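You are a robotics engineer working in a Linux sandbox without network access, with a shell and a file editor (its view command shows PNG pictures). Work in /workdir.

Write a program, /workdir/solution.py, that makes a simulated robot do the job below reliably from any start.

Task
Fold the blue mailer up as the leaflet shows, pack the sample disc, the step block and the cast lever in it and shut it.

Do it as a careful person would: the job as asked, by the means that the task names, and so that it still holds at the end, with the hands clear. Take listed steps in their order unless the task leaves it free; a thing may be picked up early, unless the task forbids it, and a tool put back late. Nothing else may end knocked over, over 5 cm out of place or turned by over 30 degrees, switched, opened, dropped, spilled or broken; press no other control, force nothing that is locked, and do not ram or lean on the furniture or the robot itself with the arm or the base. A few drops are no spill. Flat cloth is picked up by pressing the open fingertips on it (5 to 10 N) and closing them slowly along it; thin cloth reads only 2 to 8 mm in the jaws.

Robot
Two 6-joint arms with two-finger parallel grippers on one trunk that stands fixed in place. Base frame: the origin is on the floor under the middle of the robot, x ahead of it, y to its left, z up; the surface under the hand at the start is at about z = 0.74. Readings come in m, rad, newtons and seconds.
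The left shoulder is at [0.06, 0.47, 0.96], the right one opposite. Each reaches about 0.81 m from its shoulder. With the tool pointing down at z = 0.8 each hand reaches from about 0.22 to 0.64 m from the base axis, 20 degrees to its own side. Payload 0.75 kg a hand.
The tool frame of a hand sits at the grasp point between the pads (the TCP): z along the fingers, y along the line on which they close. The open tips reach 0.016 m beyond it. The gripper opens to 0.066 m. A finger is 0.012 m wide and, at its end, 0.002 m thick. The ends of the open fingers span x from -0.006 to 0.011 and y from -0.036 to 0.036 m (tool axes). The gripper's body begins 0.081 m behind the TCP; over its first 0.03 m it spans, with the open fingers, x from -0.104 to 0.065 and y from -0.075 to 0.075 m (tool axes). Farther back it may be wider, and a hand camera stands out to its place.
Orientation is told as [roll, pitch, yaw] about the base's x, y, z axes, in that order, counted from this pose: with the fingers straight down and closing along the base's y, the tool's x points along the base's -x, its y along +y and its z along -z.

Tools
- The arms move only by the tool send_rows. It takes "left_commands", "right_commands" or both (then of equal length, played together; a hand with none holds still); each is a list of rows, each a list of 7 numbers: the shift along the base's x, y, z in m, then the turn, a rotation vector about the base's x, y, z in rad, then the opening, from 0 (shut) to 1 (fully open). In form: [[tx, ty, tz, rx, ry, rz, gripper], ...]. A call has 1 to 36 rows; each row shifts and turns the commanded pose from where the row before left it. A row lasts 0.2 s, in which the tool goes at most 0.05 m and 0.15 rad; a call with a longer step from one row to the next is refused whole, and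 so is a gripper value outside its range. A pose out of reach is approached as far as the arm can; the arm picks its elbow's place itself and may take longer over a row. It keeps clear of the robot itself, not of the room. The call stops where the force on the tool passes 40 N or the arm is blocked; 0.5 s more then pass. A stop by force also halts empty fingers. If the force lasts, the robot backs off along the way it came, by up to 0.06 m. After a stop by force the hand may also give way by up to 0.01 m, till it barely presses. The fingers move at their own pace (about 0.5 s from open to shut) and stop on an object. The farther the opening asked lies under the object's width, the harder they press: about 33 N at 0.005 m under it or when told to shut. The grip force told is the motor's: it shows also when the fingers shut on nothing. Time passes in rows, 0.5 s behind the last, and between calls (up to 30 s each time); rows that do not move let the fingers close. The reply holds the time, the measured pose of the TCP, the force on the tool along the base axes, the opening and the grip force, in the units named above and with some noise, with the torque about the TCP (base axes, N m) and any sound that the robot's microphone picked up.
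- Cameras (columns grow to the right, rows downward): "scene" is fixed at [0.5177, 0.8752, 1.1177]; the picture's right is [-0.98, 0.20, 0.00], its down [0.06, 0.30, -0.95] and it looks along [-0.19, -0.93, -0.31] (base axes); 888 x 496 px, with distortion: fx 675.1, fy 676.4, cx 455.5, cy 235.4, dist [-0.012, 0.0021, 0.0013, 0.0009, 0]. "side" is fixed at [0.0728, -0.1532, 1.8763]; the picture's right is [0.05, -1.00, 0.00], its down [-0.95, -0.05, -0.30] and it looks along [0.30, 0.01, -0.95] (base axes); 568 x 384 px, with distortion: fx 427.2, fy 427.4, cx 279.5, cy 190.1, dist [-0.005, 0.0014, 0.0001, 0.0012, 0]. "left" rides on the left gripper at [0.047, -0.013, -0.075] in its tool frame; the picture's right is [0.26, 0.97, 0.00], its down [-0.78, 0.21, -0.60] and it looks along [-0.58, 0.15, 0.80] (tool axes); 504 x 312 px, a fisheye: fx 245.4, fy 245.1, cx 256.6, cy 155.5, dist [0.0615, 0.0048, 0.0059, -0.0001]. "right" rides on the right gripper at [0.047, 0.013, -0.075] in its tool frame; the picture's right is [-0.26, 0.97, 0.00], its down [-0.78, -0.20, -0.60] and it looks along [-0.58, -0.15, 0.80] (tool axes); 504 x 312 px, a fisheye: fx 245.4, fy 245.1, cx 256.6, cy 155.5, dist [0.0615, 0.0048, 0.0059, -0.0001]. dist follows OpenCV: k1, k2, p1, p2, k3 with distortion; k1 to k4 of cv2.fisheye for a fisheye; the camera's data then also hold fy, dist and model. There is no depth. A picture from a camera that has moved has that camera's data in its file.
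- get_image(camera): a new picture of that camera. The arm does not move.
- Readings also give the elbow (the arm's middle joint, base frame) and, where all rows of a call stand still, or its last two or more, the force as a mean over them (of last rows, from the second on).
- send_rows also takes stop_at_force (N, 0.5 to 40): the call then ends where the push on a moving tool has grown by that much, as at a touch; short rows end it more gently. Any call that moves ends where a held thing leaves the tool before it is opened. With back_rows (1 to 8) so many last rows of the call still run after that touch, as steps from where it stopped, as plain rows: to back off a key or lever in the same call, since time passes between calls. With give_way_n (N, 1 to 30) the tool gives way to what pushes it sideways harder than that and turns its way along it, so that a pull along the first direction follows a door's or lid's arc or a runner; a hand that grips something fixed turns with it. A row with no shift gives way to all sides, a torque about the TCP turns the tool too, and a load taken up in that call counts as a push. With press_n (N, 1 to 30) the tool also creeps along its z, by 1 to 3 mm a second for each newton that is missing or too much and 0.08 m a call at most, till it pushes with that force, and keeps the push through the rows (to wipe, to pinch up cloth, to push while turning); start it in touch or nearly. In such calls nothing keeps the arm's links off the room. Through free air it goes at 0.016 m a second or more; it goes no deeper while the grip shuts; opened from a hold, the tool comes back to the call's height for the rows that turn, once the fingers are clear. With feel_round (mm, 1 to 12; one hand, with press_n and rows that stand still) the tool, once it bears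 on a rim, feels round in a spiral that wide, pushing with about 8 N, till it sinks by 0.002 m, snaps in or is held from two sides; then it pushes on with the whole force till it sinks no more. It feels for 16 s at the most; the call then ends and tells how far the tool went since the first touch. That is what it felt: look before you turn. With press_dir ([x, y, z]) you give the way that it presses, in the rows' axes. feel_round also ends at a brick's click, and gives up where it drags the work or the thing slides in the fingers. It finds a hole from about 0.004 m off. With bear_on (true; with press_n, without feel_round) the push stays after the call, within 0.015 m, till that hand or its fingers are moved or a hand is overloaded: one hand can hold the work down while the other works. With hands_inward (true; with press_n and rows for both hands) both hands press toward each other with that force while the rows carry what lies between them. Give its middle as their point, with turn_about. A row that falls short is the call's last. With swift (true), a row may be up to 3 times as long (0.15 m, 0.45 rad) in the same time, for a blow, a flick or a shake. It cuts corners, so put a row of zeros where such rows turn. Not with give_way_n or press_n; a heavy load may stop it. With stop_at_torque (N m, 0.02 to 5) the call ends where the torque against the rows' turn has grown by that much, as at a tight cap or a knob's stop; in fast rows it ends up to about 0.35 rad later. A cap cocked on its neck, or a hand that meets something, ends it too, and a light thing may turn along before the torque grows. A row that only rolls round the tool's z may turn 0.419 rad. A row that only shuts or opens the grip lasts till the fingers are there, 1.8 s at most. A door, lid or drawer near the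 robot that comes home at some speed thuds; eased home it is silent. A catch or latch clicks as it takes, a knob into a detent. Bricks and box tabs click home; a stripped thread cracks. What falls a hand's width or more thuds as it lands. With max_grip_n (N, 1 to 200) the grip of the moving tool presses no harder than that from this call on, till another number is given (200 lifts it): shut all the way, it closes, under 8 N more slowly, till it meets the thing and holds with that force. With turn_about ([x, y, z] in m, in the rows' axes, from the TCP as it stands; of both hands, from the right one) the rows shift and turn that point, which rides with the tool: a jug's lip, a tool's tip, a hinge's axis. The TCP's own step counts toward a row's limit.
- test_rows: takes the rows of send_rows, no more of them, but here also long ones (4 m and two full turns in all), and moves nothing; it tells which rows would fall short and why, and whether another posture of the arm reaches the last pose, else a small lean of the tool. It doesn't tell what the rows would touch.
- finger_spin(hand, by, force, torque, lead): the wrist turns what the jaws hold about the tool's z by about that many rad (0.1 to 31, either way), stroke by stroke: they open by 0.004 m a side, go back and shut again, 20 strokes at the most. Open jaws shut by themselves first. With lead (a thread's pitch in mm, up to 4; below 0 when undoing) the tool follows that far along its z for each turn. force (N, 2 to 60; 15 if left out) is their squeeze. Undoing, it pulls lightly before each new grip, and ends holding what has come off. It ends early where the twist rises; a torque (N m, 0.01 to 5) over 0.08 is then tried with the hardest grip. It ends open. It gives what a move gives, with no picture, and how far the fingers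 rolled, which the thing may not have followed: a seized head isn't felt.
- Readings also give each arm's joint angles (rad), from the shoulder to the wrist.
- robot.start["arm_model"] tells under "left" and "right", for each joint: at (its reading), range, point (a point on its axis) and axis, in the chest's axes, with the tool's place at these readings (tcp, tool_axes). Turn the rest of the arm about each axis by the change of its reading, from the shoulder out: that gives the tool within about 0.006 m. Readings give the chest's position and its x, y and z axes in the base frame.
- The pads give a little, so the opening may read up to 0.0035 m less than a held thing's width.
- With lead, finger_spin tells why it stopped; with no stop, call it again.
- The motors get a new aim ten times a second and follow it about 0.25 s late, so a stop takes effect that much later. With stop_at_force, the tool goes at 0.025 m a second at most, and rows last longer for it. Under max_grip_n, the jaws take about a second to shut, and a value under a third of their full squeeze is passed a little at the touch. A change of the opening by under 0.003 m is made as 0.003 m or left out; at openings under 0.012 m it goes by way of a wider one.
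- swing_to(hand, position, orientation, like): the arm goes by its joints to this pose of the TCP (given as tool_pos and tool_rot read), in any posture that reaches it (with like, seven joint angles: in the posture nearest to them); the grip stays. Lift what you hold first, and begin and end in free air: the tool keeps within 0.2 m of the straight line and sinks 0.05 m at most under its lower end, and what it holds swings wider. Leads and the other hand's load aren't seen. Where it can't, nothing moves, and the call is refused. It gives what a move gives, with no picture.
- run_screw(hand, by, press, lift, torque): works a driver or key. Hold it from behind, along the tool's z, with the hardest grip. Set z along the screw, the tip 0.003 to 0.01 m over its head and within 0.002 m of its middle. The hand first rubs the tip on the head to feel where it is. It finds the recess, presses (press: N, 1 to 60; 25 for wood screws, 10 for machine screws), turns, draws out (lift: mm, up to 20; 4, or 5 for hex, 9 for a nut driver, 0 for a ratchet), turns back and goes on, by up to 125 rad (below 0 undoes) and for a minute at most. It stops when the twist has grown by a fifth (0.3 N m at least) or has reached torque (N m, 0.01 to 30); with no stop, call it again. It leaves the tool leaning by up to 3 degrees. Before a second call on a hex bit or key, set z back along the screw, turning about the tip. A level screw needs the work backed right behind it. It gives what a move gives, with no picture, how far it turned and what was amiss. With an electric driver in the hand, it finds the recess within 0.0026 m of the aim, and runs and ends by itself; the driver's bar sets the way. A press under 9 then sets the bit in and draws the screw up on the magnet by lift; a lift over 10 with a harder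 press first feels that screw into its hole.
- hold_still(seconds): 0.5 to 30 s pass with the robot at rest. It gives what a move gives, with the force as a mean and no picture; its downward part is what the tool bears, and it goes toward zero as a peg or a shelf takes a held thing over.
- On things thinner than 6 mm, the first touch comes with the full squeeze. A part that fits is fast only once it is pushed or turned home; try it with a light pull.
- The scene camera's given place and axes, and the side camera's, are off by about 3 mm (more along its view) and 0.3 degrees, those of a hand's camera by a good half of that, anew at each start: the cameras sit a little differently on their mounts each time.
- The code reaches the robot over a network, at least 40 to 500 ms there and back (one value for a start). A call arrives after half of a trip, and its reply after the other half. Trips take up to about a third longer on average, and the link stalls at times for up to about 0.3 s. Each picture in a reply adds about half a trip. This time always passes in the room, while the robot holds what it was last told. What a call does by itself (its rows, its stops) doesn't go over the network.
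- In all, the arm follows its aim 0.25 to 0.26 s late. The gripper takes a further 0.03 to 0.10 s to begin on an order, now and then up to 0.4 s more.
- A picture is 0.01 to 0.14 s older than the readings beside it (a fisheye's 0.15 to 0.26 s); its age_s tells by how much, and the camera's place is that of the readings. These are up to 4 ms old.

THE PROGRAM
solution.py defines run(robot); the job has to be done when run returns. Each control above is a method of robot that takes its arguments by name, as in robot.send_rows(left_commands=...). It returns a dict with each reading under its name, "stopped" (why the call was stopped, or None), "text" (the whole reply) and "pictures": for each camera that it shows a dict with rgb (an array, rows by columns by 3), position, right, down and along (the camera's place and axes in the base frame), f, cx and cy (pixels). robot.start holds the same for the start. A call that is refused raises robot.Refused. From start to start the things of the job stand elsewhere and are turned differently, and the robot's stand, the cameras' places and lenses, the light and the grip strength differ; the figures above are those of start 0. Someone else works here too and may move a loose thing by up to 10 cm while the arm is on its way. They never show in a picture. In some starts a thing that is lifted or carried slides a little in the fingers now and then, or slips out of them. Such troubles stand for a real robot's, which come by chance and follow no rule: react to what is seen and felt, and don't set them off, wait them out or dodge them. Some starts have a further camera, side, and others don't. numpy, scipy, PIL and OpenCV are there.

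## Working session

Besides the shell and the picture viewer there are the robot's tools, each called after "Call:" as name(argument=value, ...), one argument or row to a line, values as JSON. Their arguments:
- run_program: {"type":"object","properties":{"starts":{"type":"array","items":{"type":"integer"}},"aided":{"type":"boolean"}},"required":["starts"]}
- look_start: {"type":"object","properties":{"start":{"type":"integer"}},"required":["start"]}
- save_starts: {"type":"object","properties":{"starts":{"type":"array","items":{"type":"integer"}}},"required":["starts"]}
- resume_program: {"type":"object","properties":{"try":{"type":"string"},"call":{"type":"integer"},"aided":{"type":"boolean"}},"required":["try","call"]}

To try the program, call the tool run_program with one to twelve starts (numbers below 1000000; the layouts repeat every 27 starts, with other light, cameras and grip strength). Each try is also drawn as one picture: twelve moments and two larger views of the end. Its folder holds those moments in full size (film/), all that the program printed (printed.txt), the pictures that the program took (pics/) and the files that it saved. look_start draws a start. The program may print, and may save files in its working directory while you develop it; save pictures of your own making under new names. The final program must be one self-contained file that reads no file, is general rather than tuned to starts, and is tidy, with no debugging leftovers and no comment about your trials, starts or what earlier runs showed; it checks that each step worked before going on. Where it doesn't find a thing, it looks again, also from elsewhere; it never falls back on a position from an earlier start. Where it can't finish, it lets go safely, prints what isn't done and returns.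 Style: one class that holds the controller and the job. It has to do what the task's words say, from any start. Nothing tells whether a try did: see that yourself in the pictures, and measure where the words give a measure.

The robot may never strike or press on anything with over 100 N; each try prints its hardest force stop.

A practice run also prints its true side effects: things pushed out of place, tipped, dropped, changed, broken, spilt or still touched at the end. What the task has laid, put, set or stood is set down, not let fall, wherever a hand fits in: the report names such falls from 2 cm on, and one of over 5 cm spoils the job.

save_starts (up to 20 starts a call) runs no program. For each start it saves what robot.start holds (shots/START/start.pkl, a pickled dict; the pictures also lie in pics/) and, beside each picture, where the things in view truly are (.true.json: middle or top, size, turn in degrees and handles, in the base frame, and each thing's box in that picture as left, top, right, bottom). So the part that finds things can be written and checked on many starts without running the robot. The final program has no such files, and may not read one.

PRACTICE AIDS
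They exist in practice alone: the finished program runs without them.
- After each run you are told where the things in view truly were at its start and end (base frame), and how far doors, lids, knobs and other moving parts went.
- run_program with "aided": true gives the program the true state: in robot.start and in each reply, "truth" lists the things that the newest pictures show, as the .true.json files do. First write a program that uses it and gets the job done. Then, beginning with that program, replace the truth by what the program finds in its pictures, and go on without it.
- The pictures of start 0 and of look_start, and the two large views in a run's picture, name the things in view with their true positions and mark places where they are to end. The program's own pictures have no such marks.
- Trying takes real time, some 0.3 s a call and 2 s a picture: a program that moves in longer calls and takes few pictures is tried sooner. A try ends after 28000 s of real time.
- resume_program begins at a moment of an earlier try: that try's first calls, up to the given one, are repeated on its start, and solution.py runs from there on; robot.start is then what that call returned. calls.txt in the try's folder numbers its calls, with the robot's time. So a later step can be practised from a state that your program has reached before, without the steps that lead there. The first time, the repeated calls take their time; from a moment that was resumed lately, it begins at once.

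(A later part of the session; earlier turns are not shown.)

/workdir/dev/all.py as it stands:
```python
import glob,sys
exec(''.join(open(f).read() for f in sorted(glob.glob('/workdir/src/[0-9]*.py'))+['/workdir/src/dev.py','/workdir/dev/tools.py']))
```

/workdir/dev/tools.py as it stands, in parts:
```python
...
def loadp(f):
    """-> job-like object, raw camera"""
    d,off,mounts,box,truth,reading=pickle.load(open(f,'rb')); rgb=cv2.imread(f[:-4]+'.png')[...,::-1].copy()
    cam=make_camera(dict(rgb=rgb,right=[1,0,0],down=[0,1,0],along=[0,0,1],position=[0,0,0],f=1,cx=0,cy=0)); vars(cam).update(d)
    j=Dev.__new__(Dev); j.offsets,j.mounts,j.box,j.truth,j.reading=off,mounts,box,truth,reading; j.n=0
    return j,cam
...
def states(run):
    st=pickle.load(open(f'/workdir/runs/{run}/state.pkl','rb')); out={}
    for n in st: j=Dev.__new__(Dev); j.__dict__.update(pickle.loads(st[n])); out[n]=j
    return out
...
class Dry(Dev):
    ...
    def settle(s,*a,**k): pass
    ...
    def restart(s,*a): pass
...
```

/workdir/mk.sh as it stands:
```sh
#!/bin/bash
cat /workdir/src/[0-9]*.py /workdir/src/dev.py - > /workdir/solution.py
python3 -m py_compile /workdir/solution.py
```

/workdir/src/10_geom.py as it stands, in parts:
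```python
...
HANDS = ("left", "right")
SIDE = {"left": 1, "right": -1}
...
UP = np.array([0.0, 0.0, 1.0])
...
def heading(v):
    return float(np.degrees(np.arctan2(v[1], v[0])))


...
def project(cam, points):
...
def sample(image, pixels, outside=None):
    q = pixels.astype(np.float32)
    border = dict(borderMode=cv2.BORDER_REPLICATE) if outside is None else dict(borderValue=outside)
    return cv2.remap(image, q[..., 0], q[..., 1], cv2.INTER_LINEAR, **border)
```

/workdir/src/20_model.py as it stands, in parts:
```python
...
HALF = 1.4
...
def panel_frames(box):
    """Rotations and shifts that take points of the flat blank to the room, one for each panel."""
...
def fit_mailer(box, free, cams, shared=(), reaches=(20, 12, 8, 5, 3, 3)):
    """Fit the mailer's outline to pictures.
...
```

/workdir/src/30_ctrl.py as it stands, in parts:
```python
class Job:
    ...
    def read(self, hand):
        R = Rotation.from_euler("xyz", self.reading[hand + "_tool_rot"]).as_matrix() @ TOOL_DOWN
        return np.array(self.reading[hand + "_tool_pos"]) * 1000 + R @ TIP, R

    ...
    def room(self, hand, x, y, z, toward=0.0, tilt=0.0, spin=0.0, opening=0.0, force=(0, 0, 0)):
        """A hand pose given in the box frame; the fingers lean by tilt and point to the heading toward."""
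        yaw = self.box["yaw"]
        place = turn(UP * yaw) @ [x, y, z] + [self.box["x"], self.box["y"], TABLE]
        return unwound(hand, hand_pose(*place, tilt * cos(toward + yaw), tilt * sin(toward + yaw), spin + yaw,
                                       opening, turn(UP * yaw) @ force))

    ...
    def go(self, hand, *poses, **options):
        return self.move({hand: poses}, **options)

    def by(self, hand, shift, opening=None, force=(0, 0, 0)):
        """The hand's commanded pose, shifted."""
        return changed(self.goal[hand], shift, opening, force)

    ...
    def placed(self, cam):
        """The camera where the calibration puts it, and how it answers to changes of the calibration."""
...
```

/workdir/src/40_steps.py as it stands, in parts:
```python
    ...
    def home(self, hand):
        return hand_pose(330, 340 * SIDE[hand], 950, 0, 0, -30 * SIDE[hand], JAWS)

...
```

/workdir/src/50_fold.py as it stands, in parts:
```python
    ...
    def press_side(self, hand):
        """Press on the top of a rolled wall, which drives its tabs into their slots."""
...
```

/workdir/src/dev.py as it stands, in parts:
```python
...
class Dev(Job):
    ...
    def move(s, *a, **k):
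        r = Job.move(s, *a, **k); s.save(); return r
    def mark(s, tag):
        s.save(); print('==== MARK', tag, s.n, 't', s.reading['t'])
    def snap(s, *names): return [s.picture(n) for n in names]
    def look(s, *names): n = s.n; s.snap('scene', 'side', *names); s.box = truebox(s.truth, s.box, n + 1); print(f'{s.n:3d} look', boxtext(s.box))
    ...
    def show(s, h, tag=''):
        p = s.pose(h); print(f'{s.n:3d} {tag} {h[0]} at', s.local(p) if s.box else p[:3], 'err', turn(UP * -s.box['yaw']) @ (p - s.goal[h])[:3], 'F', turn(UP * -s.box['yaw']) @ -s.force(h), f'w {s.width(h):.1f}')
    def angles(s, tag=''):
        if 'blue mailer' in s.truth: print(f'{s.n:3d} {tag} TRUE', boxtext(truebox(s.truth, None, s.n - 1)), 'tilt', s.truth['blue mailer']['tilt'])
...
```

Call:
resume_program(
  try="060_start20",
  call=350,
  aided=true,
)

```text
start 20: the program ran to its end; ended at 617 s after 23 calls; force stops 0; side effects: none; picture: runs/061_start20/film.png
truly, at the start (base frame, m): blue mailer middle [0.325, 0.051, 0.741], turned -93.0 degrees; sample disc middle [0.596, 0.25, 0.748], turned -76.0 degrees; blue mailer inside top [0.329, 0.051, 0.743], turned -93.0 degrees; step block middle [0.46, 0.274, 0.748], turned 102.0 degrees; cast lever middle [0.391, -0.224, 0.748], turned -147.0 degrees; blue mailer left inner wall middle [0.335, 0.259, 0.741], turned to 0.0 degrees (shut 90.0, open 0.0); blue mailer left wall top middle [0.333, 0.221, 0.741], turned to 0.0 degrees (shut 90.0, open 0.0); blue mailer left back ear middle [0.425, 0.168, 0.741], turned to 0.0 degrees (shut 90.0, open 0.0); blue mailer left outer wall middle [0.331, 0.184, 0.741], turned to 0.0 degrees (shut 90.0, open 0.0); blue mailer left lid wing middle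 [0.521, 0.154, 0.741], turned to 0.0 degrees (shut 90.0, open 0.0); blue mailer right outer wall middle [0.318, -0.082, 0.741], turned to 0.0 degrees (shut 90.0, open 0.0); blue mailer right front ear middle [0.224, -0.067, 0.741], turned to -0.0 degrees (shut 90.0, open 0.0); blue mailer right wall top middle [0.316, -0.12, 0.741], turned to 0.0 degrees (shut 90.0, open 0.0); blue mailer right inner wall middle [0.314, -0.157, 0.741], turned to 0.0 degrees (shut 90.0, open 0.0); blue mailer left front ear middle [0.236, 0.178, 0.741], turned to -0.0 degrees (shut 90.0, open 0.0); blue mailer right back ear middle [0.413, -0.076, 0.741], turned to 0.0 degrees (shut 90.0, open 0.0)
truly, at the end (base frame, m): blue mailer middle [0.361, -0.004, 0.741], turned -76.0 degrees; sample disc middle [0.563, 0.426, 0.748], turned -76.0 degrees; blue mailer inside top [0.365, -0.004, 0.743], turned -76.0 degrees; step block middle [0.626, 0.34, 0.748], turned 100.0 degrees; cast lever middle [0.367, -0.402, 0.748], turned -148.0 degrees; blue mailer left lid wing middle [0.415, 0.125, 0.867], turned to 1.3 degrees (shut 90.0, open 0.0); blue mailer right wall top middle [0.384, -0.097, 0.812], turned to 69.6 degrees (shut 90.0, open 0.0); blue mailer right lid wing middle [0.47, -0.094, 0.867], turned to 0.6 degrees (shut 90.0, open 0.0); blue mailer left wall top middle [0.338, 0.088, 0.811], turned to 82.0 degrees (shut 90.0, open 0.0); blue mailer right outer wall middle [0.384, -0.1, 0.776], turned to 89.7 degrees (shut 90.0, open 0.0); blue mailer left back ear middle [0.372, 0.096, 0.775], turned to 89.7 degrees (shut 90.0, open 0.0); blue mailer left outer wall middle [0.337, 0.091, 0.776], turned to 89.7 degrees (shut 90.0, open 0.0); blue mailer right inner wall middle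 [0.382, -0.092, 0.779], turned to 107.0 degrees (shut 90.0, open 0.0); blue mailer left inner wall middle [0.339, 0.084, 0.777], turned to 97.3 degrees (shut 90.0, open 0.0); blue mailer right back ear middle [0.417, -0.089, 0.775], turned to 89.6 degrees (shut 90.0, open 0.0); blue mailer tuck flap middle [0.474, 0.023, 0.952], turned to 0.2 degrees (shut 90.0, open 0.0)
truly, parts that move: blue mailer left inner wall turns from 90 (shut) to 0 (open) degrees: 0 at the start, 0 to 98.9 on the way, 97.3 at the end; blue mailer left wall top turns from 90 (shut) to 0 (open) degrees: 0 at the start, 0 to 82 on the way, 82 at the end; blue mailer left back ear turns from 90 (shut) to 0 (open) degrees: 0 at the start, 0 to 89.9 on the way, 89.7 at the end; blue mailer left outer wall turns from 90 (shut) to 0 (open) degrees: 0 at the start, 0 to 90.3 on the way, 89.7 at the end; blue mailer left lid wing turns from 90 (shut) to 0 (open) degrees: 0 at the start, 0 to 1.3 on the way, 1.3 at the end; blue mailer right outer wall turns from 90 (shut) to 0 (open) degrees: 0 at the start, 0 to 90.3 on the way, 89.7 at the end; blue mailer right front ear turns from 90 (shut) to 0 (open) degrees: -0 at the start, -0 to 95.6 on the way, 89.6 at the end; blue mailer right wall top turns from 90 (shut) to 0 (open) degrees: 0 at the start, 0 to 98.6 on the way, 69.6 at the end
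resumed; hands differ by [ 0.1 -0.  -0.1] [-1.1 -0.1 -0.2]
354  r at [ -9.6 -92.7  79.1] err [ 0.4  1.3 -0.9] F [-3.2 -3.1  1.4] w 29.8
358  r at [ -8.5 -93.3  76.4] err [ 0.1  0.1 -0.1] F [  0.4   0.5 -14.3] w 30.0
359 8 TRUE (361,-4,14.0) LO=90 LT=82 LI=98 LBE=90 LFE=90 RO=90 RT=70 RI=107 RBE=90 RFE=90 tilt 0
360  r at [ -8.5 -93.4  76.3] err [ 0.1  0.  -0.2] F [  3.    1.8 -18.7] w 29.8
361 14 TRUE (361,-4,14.0) LO=90 LT=82 LI=98 LBE=90 LFE=90 RO=90 RT=70 RI=107 RBE=90 RFE=90 tilt 0
362  r at [ -8.6 -93.7  76.2] err [ 0.  -0.3 -0.3] F [  0.7   0.7 -27. ] w 29.6
363 20 TRUE (361,-4,14.0) LO=90 LT=82 LI=98 LBE=90 LFE=90 RO=90 RT=70 RI=106 RBE=90 RFE=90 tilt 0
367 look (361,-4,14.0) front=90 back=88 lid=-19 LO=90 LT=82 LI=98 LBE=90 LFE=90 RO=90 RT=70 RI=107 RBE=90 RFE=90
373 look (361,-4,14.0) front=90 back=88 lid=-19 LO=90 LT=82 LI=97 LBE=90 LFE=90 RO=90 RT=70 RI=107 RBE=90 RFE=90
==== MARK built 373 t 615.5
```

```bash
cd /workdir && ./mk.sh <<'EOF'
def run(robot):
    j=Dev(robot,('060_start20',348)); hand='right'; s=-1
    def at(tilt,w,z=11):
        lean=np.array([10.,-s*tilt]); return j.room(hand,-14,s*95,z,heading(lean),np.linalg.norm(lean),0,w)
    j.snap('side'); j.angles()
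    for tilt in (4,8,0):
        j.go(hand,at(tilt,26)); j.settle(hand); j.go(hand,at(tilt,16),at(tilt,0),rest=4); j.show(hand); j.snap('side'); j.angles(tilt)
        j.go(hand,at(tilt,13),rest=2); j.go(hand,at(tilt,26),rest=2); j.snap('side'); j.angles('eased')
    j.press_side('right')
    j.go('left',*[j.by('left',0,40)]*3,j.by('left',UP*90,40))
    j.move({h:[j.home(h)] for h in HANDS}); [j.restart(h,66) for h in HANDS]; j.look('left','right'); j.mark('built')
EOF
```

```text
(no output)
```

Call:
resume_program(
  try="060_start20",
  call=348,
  aided=true,
)

```text
start 20: the program ran to its end; ended at 643 s after 45 calls; force stops 0; side effects: none; picture: runs/062_start20/film.png
truly, at the start (base frame, m): blue mailer middle [0.325, 0.051, 0.741], turned -93.0 degrees; sample disc middle [0.596, 0.25, 0.748], turned -76.0 degrees; blue mailer inside top [0.329, 0.051, 0.743], turned -93.0 degrees; step block middle [0.46, 0.274, 0.748], turned 102.0 degrees; cast lever middle [0.391, -0.224, 0.748], turned -147.0 degrees; blue mailer left inner wall middle [0.335, 0.259, 0.741], turned to 0.0 degrees (shut 90.0, open 0.0); blue mailer left wall top middle [0.333, 0.221, 0.741], turned to 0.0 degrees (shut 90.0, open 0.0); blue mailer left back ear middle [0.425, 0.168, 0.741], turned to 0.0 degrees (shut 90.0, open 0.0); blue mailer left outer wall middle [0.331, 0.184, 0.741], turned to 0.0 degrees (shut 90.0, open 0.0); blue mailer left lid wing middle [0.521, 0.154, 0.741], turned to 0.0 degrees (shut 90.0, open 0.0); blue mailer right outer wall middle [0.318, -0.082, 0.741], turned to 0.0 degrees (shut 90.0, open 0.0); blue mailer right front ear middle [0.224, -0.067, 0.741], turned to -0.0 degrees (shut 90.0, open 0.0);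 blue mailer right wall top middle [0.316, -0.12, 0.741], turned to 0.0 degrees (shut 90.0, open 0.0); blue mailer right inner wall middle [0.314, -0.157, 0.741], turned to 0.0 degrees (shut 90.0, open 0.0); blue mailer left front ear middle [0.236, 0.178, 0.741], turned to -0.0 degrees (shut 90.0, open 0.0); blue mailer right back ear middle [0.413, -0.076, 0.741], turned to 0.0 degrees (shut 90.0, open 0.0)
truly, at the end (base frame, m): blue mailer middle [0.361, -0.005, 0.741], turned -76.0 degrees; sample disc middle [0.563, 0.426, 0.748], turned -76.0 degrees; blue mailer inside top [0.365, -0.004, 0.743], turned -76.0 degrees; step block middle [0.626, 0.34, 0.748], turned 100.0 degrees; cast lever middle [0.367, -0.402, 0.748], turned -148.0 degrees; blue mailer left lid wing middle [0.415, 0.125, 0.867], turned to 1.2 degrees (shut 90.0, open 0.0); blue mailer right wall top middle [0.384, -0.097, 0.812], turned to 69.6 degrees (shut 90.0, open 0.0); blue mailer left wall top middle [0.338, 0.088, 0.811], turned to 83.0 degrees (shut 90.0, open 0.0); blue mailer right lid wing middle [0.47, -0.094, 0.867], turned to 0.6 degrees (shut 90.0, open 0.0); blue mailer right front ear middle [0.351, -0.105, 0.775], turned to 89.6 degrees (shut 90.0, open 0.0); blue mailer right outer wall middle [0.385, -0.1, 0.776], turned to 89.8 degrees (shut 90.0, open 0.0); blue mailer left outer wall middle [0.337, 0.091, 0.776], turned to 89.6 degrees (shut 90.0, open 0.0); blue mailer right inner wall middle [0.383, -0.093, 0.779], turned to 108.5 degrees (shut 90.0, open 0.0); blue mailer left inner wall middle [0.339, 0.084, 0.777], turned to 96.3 degrees (shut 90.0, open 0.0); blue mailer right back ear middle [0.418, -0.088, 0.775], turned to 89.6 degrees (shut 90.0, open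 0.0); blue mailer tuck flap middle [0.474, 0.024, 0.952], turned to 0.2 degrees (shut 90.0, open 0.0)
truly, parts that move: blue mailer left inner wall turns from 90 (shut) to 0 (open) degrees: 0 at the start, 0 to 98.9 on the way, 96.3 at the end; blue mailer left wall top turns from 90 (shut) to 0 (open) degrees: 0 at the start, 0 to 83 on the way, 83 at the end; blue mailer left back ear turns from 90 (shut) to 0 (open) degrees: 0 at the start, 0 to 89.9 on the way, 89.6 at the end; blue mailer left outer wall turns from 90 (shut) to 0 (open) degrees: 0 at the start, 0 to 90.3 on the way, 89.6 at the end; blue mailer left lid wing turns from 90 (shut) to 0 (open) degrees: 0 at the start, 0 to 1.3 on the way, 1.2 at the end; blue mailer right outer wall turns from 90 (shut) to 0 (open) degrees: 0 at the start, 0 to 90.3 on the way, 89.8 at the end; blue mailer right front ear turns from 90 (shut) to 0 (open) degrees: -0 at the start, -0 to 95.6 on the way, 89.6 at the end; blue mailer right wall top turns from 90 (shut) to 0 (open) degrees: 0 at the start, 0 to 98.6 on the way, 69.6 at the end
resumed; hands differ by [ 0.2 -0.   0. ] [-0.8 -0.2 -0.4]
349  TRUE (361,-4,14.0) front=90 LO=90 LT=82 LI=98 LBE=90 LFE=90 RO=90 RT=70 RI=108 RBE=90 RFE=90 tilt 0
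352  r at [-13.9 -94.9   9.9] err [ 0.1  0.1 -1.1] F [ 2.4  2.1 -3.7] w 8.6
353 4 TRUE (361,-4,14.0) front=90 LO=90 LT=82 LI=98 LBE=90 LFE=90 RO=90 RT=70 RI=110 RBE=90 RFE=90 tilt 0
356 eased TRUE (361,-4,14.0) front=90 LO=90 LT=82 LI=98 LBE=90 LFE=90 RO=90 RT=69 RI=110 RBE=90 RFE=90 tilt 0
361  r at [-13.3 -95.1  10.7] err [ 0.7 -0.1 -0.3] F [-1.  -1.8  2.1] w 10.2
362 8 TRUE (361,-5,14.0) front=90 LO=90 LT=83 LI=98 LBE=90 LFE=90 RO=90 RT=70 RI=110 RBE=90 RFE=90 tilt 0
365 eased TRUE (361,-5,14.0) front=90 LO=90 LT=83 LI=98 LBE=90 LFE=90 RO=90 RT=69 RI=110 RBE=90 RFE=90 tilt 0
369  r at [-13.9 -95.3  10.2] err [ 0.1 -0.3 -0.8] F [ 0.8  2.3 -5.3] w 8.4
370 0 TRUE (361,-4,14.0) front=90 LO=90 LT=83 LI=97 LBE=90 LFE=90 RO=90 RT=70 RI=110 RBE=90 RFE=90 tilt 0
373 eased TRUE (361,-4,14.0) front=90 LO=90 LT=83 LI=97 LBE=90 LFE=90 RO=90 RT=69 RI=109 RBE=90 RFE=90 tilt 0
377  r at [ -9.4 -94.5  79.6] err [ 0.6 -0.5 -0.4] F [-4.2 -3.3  0.5] w 30.4
381  r at [-10.1 -95.4  76.4] err [ 0.3  0.1 -0.1] F [  2.    0.3 -12. ] w 30.6
382 8 TRUE (361,-5,14.0) LO=90 LT=83 LI=97 LBE=90 LFE=90 RO=90 RT=70 RI=109 RBE=90 RFE=90 tilt 0
383  r at [-10.1 -95.3  76.2] err [ 0.3  0.2 -0.3] F [  0.2   1.4 -21.9] w 30.4
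384 14 TRUE (361,-4,14.0) LO=90 LT=83 LI=97 LBE=90 LFE=90 RO=90 RT=70 RI=108 RBE=90 RFE=90 tilt 0
385  r at [-10.1 -95.5  76.2] err [ 0.2 -0.  -0.3] F [  0.8   0.1 -27. ] w 30.4
386 20 TRUE (361,-4,14.0) LO=90 LT=83 LI=97 LBE=90 LFE=90 RO=90 RT=70 RI=108 RBE=90 RFE=90 tilt 0
393 look (361,-5,14.0) front=90 back=88 lid=-19 LO=90 LT=83 LI=96 LBE=90 LFE=90 RO=90 RT=70 RI=108 RBE=90 RFE=90
==== MARK built 393 t 641.7
```

```bash
cd /workdir && ./mk.sh <<'EOF'
def run(robot):
    j=Dev(robot,('062_start20',393))
    j.go('left',j.room('left',-10,60,170,-90,30,-90,66),j.room('left',-20,-5,45,-90,20,-90,0),rest=2); j.snap('left')
    j.go('left',j.room('left',-10,60,170,-90,30,-90,0),j.home('left'))
    j.go('right',j.room('right',-10,-60,170,90,20,90,66),j.room('right',-20,5,45,90,20,90,0),rest=2); j.snap('right')
EOF
```

```text
(no output)
```

Call:
resume_program(
  try="062_start20",
  call=393,
  aided=true,
)

```text
start 20: the program ran to its end; ended at 657 s after 5 calls; force stops 0; side effects: none; picture: runs/063_start20/film.png
truly, at the start (base frame, m): blue mailer middle [0.325, 0.051, 0.741], turned -93.0 degrees; sample disc middle [0.596, 0.25, 0.748], turned -76.0 degrees; blue mailer inside top [0.329, 0.051, 0.743], turned -93.0 degrees; step block middle [0.46, 0.274, 0.748], turned 102.0 degrees; cast lever middle [0.391, -0.224, 0.748], turned -147.0 degrees; blue mailer left inner wall middle [0.335, 0.259, 0.741], turned to 0.0 degrees (shut 90.0, open 0.0); blue mailer left wall top middle [0.333, 0.221, 0.741], turned to 0.0 degrees (shut 90.0, open 0.0); blue mailer left back ear middle [0.425, 0.168, 0.741], turned to 0.0 degrees (shut 90.0, open 0.0); blue mailer left outer wall middle [0.331, 0.184, 0.741], turned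 to 0.0 degrees (shut 90.0, open 0.0); blue mailer left lid wing middle [0.521, 0.154, 0.741], turned to 0.0 degrees (shut 90.0, open 0.0); blue mailer right outer wall middle [0.318, -0.082, 0.741], turned to 0.0 degrees (shut 90.0, open 0.0); blue mailer right front ear middle [0.224, -0.067, 0.741], turned to -0.0 degrees (shut 90.0, open 0.0); blue mailer right wall top middle [0.316, -0.12, 0.741], turned to 0.0 degrees (shut 90.0, open 0.0); blue mailer right inner wall middle [0.314, -0.157, 0.741], turned to 0.0 degrees (shut 90.0, open 0.0); blue mailer left front ear middle [0.236, 0.178, 0.741], turned to -0.0 degrees (shut 90.0, open 0.0); blue mailer right back ear middle [0.413, -0.076, 0.741], turned to 0.0 degrees (shut 90.0, open 0.0)
truly, at the end (base frame, m): blue mailer middle [0.361, -0.005, 0.741], turned -76.0 degrees; sample disc middle [0.563, 0.426, 0.748], turned -76.0 degrees; blue mailer inside top [0.365, -0.004, 0.743], turned -76.0 degrees; step block middle [0.626, 0.34, 0.748], turned 100.0 degrees; cast lever middle [0.367, -0.402, 0.748], turned -148.0 degrees; blue mailer front wall middle [0.302, -0.02, 0.776], turned to 90.2 degrees (shut 90.0, open 0.0); blue mailer back wall middle [0.422, 0.011, 0.776], turned to 88.6 degrees (shut 90.0, open 0.0); blue mailer right inner wall middle [0.383, -0.093, 0.779], turned to 108.5 degrees (shut 90.0, open 0.0); blue mailer left inner wall middle [0.339, 0.084, 0.777], turned to 96.3 degrees (shut 90.0, open 0.0); blue mailer right outer wall middle [0.385, -0.1, 0.776], turned to 89.8 degrees (shut 90.0, open 0.0); blue mailer left wall top middle [0.338, 0.088, 0.811], turned to 83.0 degrees (shut 90.0, open 0.0); blue mailer left outer wall middle [0.337, 0.091, 0.776], turned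 to 89.6 degrees (shut 90.0, open 0.0); blue mailer lid middle [0.443, 0.016, 0.867], turned to -19.1 degrees (shut 90.0, open 0.0); blue mailer right lid wing middle [0.47, -0.094, 0.867], turned to 0.6 degrees (shut 90.0, open 0.0); blue mailer left lid wing middle [0.415, 0.125, 0.867], turned to 1.2 degrees (shut 90.0, open 0.0); blue mailer tuck flap middle [0.474, 0.024, 0.952], turned to 0.2 degrees (shut 90.0, open 0.0)
truly, parts that move: blue mailer left inner wall turns from 90 (shut) to 0 (open) degrees: 0 at the start, 0 to 98.4 on the way, 96.3 at the end; blue mailer left wall top turns from 90 (shut) to 0 (open) degrees: 0 at the start, 0 to 83 on the way, 83 at the end; blue mailer left back ear turns from 90 (shut) to 0 (open) degrees: 0 at the start, 0 to 89.8 on the way, 89.6 at the end; blue mailer left outer wall turns from 90 (shut) to 0 (open) degrees: 0 at the start, 0 to 90.2 on the way, 89.6 at the end; blue mailer left lid wing turns from 90 (shut) to 0 (open) degrees: 0 at the start, 0 to 1.2 on the way, 1.2 at the end; blue mailer right outer wall turns from 90 (shut) to 0 (open) degrees: 0 at the start, 0 to 90 on the way, 89.8 at the end; blue mailer right front ear turns from 90 (shut) to 0 (open) degrees: -0 at the start, -0 to 89.6 on the way, 89.6 at the end; blue mailer right wall top turns from 90 (shut) to 0 (open) degrees: 0 at the start, 0 to 70.3 on the way, 69.6 at the end
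resumed; hands differ by [-0.4  0.1 -0.2] [-0.5 -0.2  0.1]
```

```bash
cd /workdir && python3 - <<'EOF'
import cv2,numpy as np,glob
fs=sorted(glob.glob('/workdir/runs/063_start20/p*.png')); fs=[f for f in fs if 'left' in f or 'right' in f]; print(fs)
ims=[cv2.resize(np.clip(cv2.imread(f)*1.8,0,255).astype(np.uint8),None,fx=1.6,fy=1.6,interpolation=cv2.INTER_CUBIC) for f in fs]
cv2.imwrite('/workdir/v/a.png',np.hstack(ims))
EOF
```

```text
['/workdir/runs/063_start20/p395_left.png', '/workdir/runs/063_start20/p398_right.png']
```

View /workdir/v/a.png

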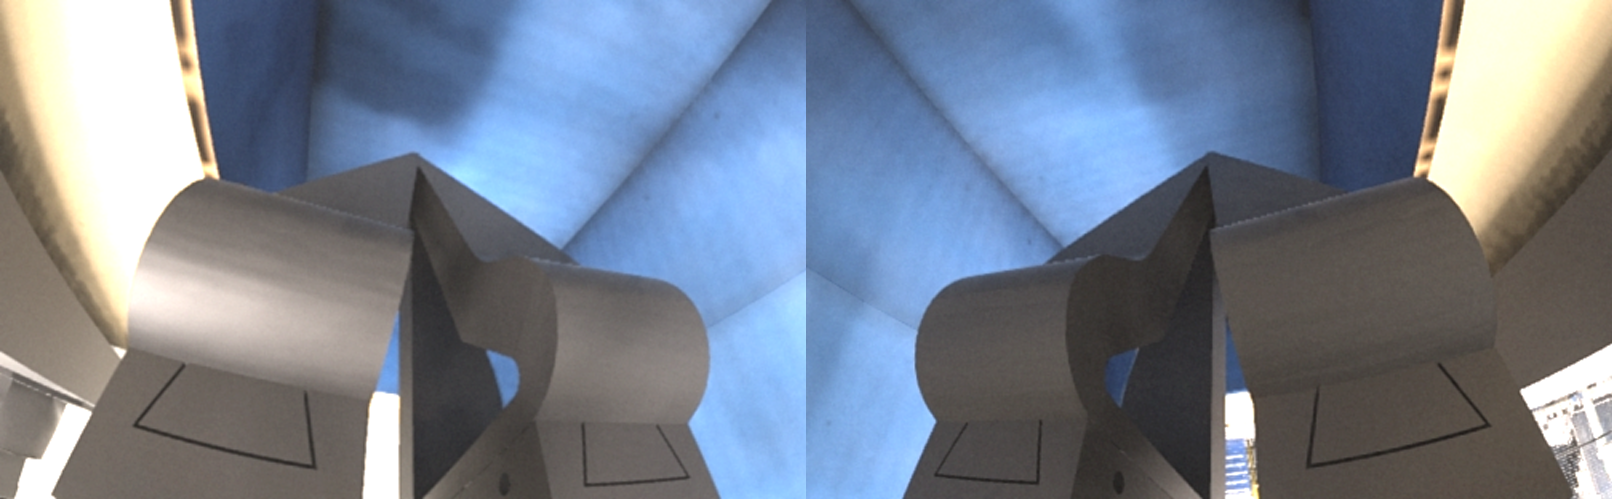

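```bash
cd /workdir && ./mk.sh <<'EOF'
def run(robot):
    j=Dev(robot,('062_start20',393))
    j.go('left',j.room('left',-10,60,190,-90,10,-90,66),j.room('left',-10,-35,95,-90,10,-90,66),rest=2); 
    j.go('left',j.home('left'))
    j.go('right',j.room('right',-10,-60,190,90,0,-90,66),j.room('right',-10,-50,85,90,0,-90,66),j.room('right',-10,-55,35,90,0,-90,66),rest=2); j.snap('right')
    j.go('right',j.room('right',-10,-55,135,90,0,-90,66),j.home('right'))
    j.go('left',j.room('left',-10,60,190,90,0,90,66),j.room('left',-10,50,85,90,0,90,66),j.room('left',-10,55,35,90,0,90,66),rest=2); j.snap('left')
EOF
cat > t1.py <<'EOF'
exec(open('/workdir/dev/all.py').read())
import glob
S=states('016_start20'); J=S[max(k for k in S if k<45)]
ims=[]
for f in sorted(glob.glob('runs/016_start20/p0[0-3]*_*.pkl')):
    j,cam=loadp(f)
    if cam.name not in HANDS: continue
    j.offsets,j.mounts=J.offsets,J.mounts; c=j.placed(cam); box=J.box
    fit=fit_mailer(box,{'x':5,'y':5,'yaw':2},[c],reaches=(6,4,3)); 
    s=SIDE[cam.name]; u,v=np.meshgrid(np.arange(-62,62,.25),np.arange(80,110,.25))
    Rs,ts=panel_frames(fit.box); P=np.stack([u,s*v,np.full_like(u,HALF)],-1)@Rs[0].T+ts[0]
    im=sample(cam.rgb,project(c,P),0); im=np.clip(im*1.6,0,255).astype(np.uint8)[...,::-1].copy()
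    for y in (85,90,95,100): im[int((y-80)*4),:12]=(0,0,255)
    ims.append(im)
cv2.imwrite('v/b.png',np.hstack([np.vstack(ims[:6]),np.vstack(ims[6:12])]))
EOF
python3 t1.py
```

```text
(no output)
```

Call:
resume_program(
  try="062_start20",
  call=393,
  aided=true,
)

```text
start 20: the program ran to its end; ended at 667 s after 7 calls; force stops 0; side effects: labbox left inner is still touched; picture: runs/064_start20/film.png
truly, at the start (base frame, m): blue mailer middle [0.325, 0.051, 0.741], turned -93.0 degrees; sample disc middle [0.596, 0.25, 0.748], turned -76.0 degrees; blue mailer inside top [0.329, 0.051, 0.743], turned -93.0 degrees; step block middle [0.46, 0.274, 0.748], turned 102.0 degrees; cast lever middle [0.391, -0.224, 0.748], turned -147.0 degrees; blue mailer left inner wall middle [0.335, 0.259, 0.741], turned to 0.0 degrees (shut 90.0, open 0.0); blue mailer left wall top middle [0.333, 0.221, 0.741], turned to 0.0 degrees (shut 90.0, open 0.0); blue mailer left back ear middle [0.425, 0.168, 0.741], turned to 0.0 degrees (shut 90.0, open 0.0); blue mailer left outer wall middle [0.331, 0.184, 0.741], turned to 0.0 degrees (shut 90.0, open 0.0); blue mailer left lid wing middle [0.521, 0.154, 0.741], turned to 0.0 degrees (shut 90.0, open 0.0); blue mailer right outer wall middle [0.318, -0.082, 0.741], turned to 0.0 degrees (shut 90.0, open 0.0); blue mailer right front ear middle [0.224, -0.067, 0.741], turned to -0.0 degrees (shut 90.0, open 0.0); blue mailer right wall top middle [0.316, -0.12, 0.741], turned to 0.0 degrees (shut 90.0, open 0.0); blue mailer right inner wall middle [0.314, -0.157, 0.741], turned to 0.0 degrees (shut 90.0, open 0.0); blue mailer left front ear middle [0.236, 0.178, 0.741], turned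 to -0.0 degrees (shut 90.0, open 0.0); blue mailer right back ear middle [0.413, -0.076, 0.741], turned to 0.0 degrees (shut 90.0, open 0.0)
truly, at the end (base frame, m): blue mailer middle [0.359, -0.02, 0.741], turned -77.0 degrees; sample disc middle [0.563, 0.426, 0.748], turned -76.0 degrees; blue mailer inside top [0.363, -0.019, 0.743], turned -77.0 degrees; step block middle [0.626, 0.34, 0.748], turned 100.0 degrees; cast lever middle [0.367, -0.402, 0.748], turned -148.0 degrees; blue mailer left inner wall middle [0.338, 0.069, 0.777], turned to 96.1 degrees (shut 90.0, open 0.0); blue mailer left outer wall middle [0.337, 0.075, 0.776], turned to 89.6 degrees (shut 90.0, open 0.0); blue mailer left wall top middle [0.337, 0.072, 0.811], turned to 83.2 degrees (shut 90.0, open 0.0); blue mailer front wall middle [0.299, -0.035, 0.776], turned to 89.6 degrees (shut 90.0, open 0.0); blue mailer back wall middle [0.42, -0.006, 0.776], turned to 88.6 degrees (shut 90.0, open 0.0); blue mailer left lid wing middle [0.415, 0.109, 0.867], turned to 1.2 degrees (shut 90.0, open 0.0); blue mailer lid middle [0.442, -0.001, 0.866], turned to -19.7 degrees (shut 90.0, open 0.0); blue mailer right inner wall middle [0.384, -0.124, 0.81], turned to 63.8 degrees (shut 90.0, open 0.0); blue mailer right outer wall middle [0.387, -0.137, 0.769], turned to 51.3 degrees (shut 90.0, open 0.0); blue mailer right wall top middle [0.391, -0.157, 0.799], turned to 51.7 degrees (shut 90.0, open 0.0); blue mailer tuck flap middle [0.473, 0.006, 0.951], turned to 0.2 degrees (shut 90.0, open 0.0)
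truly, parts that move: blue mailer left inner wall turns from 90 (shut) to 0 (open) degrees: 0 at the start, 0 to 96.3 on the way, 96.1 at the end; blue mailer left wall top turns from 90 (shut) to 0 (open) degrees: 0 at the start, 0 to 83.2 on the way, 83.2 at the end; blue mailer left back ear turns from 90 (shut) to 0 (open) degrees: 0 at the start, 0 to 0 on the way, 0 at the end; blue mailer left outer wall turns from 90 (shut) to 0 (open) degrees: 0 at the start, 0 to 89.6 on the way, 89.6 at the end; blue mailer left lid wing turns from 90 (shut) to 0 (open) degrees: 0 at the start, 0 to 1.2 on the way, 1.2 at the end; blue mailer right outer wall turns from 90 (shut) to 0 (open) degrees: 0 at the start, 0 to 89.8 on the way, 51.3 at the end; blue mailer right front ear turns from 90 (shut) to 0 (open) degrees: -0 at the start, -0 to 89.6 on the way, 89.2 at the end; blue mailer right wall top turns from 90 (shut) to 0 (open) degrees: 0 at the start, 0 to 69.6 on the way, 51.7 at the end
resumed; hands differ by [-0.3 -0.  -0.1] [-0.2 -0.3  0. ]
```

```bash
cd /workdir && python3 - <<'EOF'
import cv2,numpy as np,glob
fs=sorted(glob.glob('/workdir/runs/064_start20/p*.png')); fs=[f for f in fs if 'left' in f or 'right' in f]; print(fs)
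ims=[cv2.resize(np.clip(cv2.imread(f)*1.5,0,255).astype(np.uint8),None,fx=1.4,fy=1.4,interpolation=cv2.INTER_CUBIC) for f in fs]
cv2.imwrite('/workdir/v/a.png',np.hstack(ims))
EOF
```

```text
['/workdir/runs/064_start20/p397_right.png', '/workdir/runs/064_start20/p400_left.png']
```

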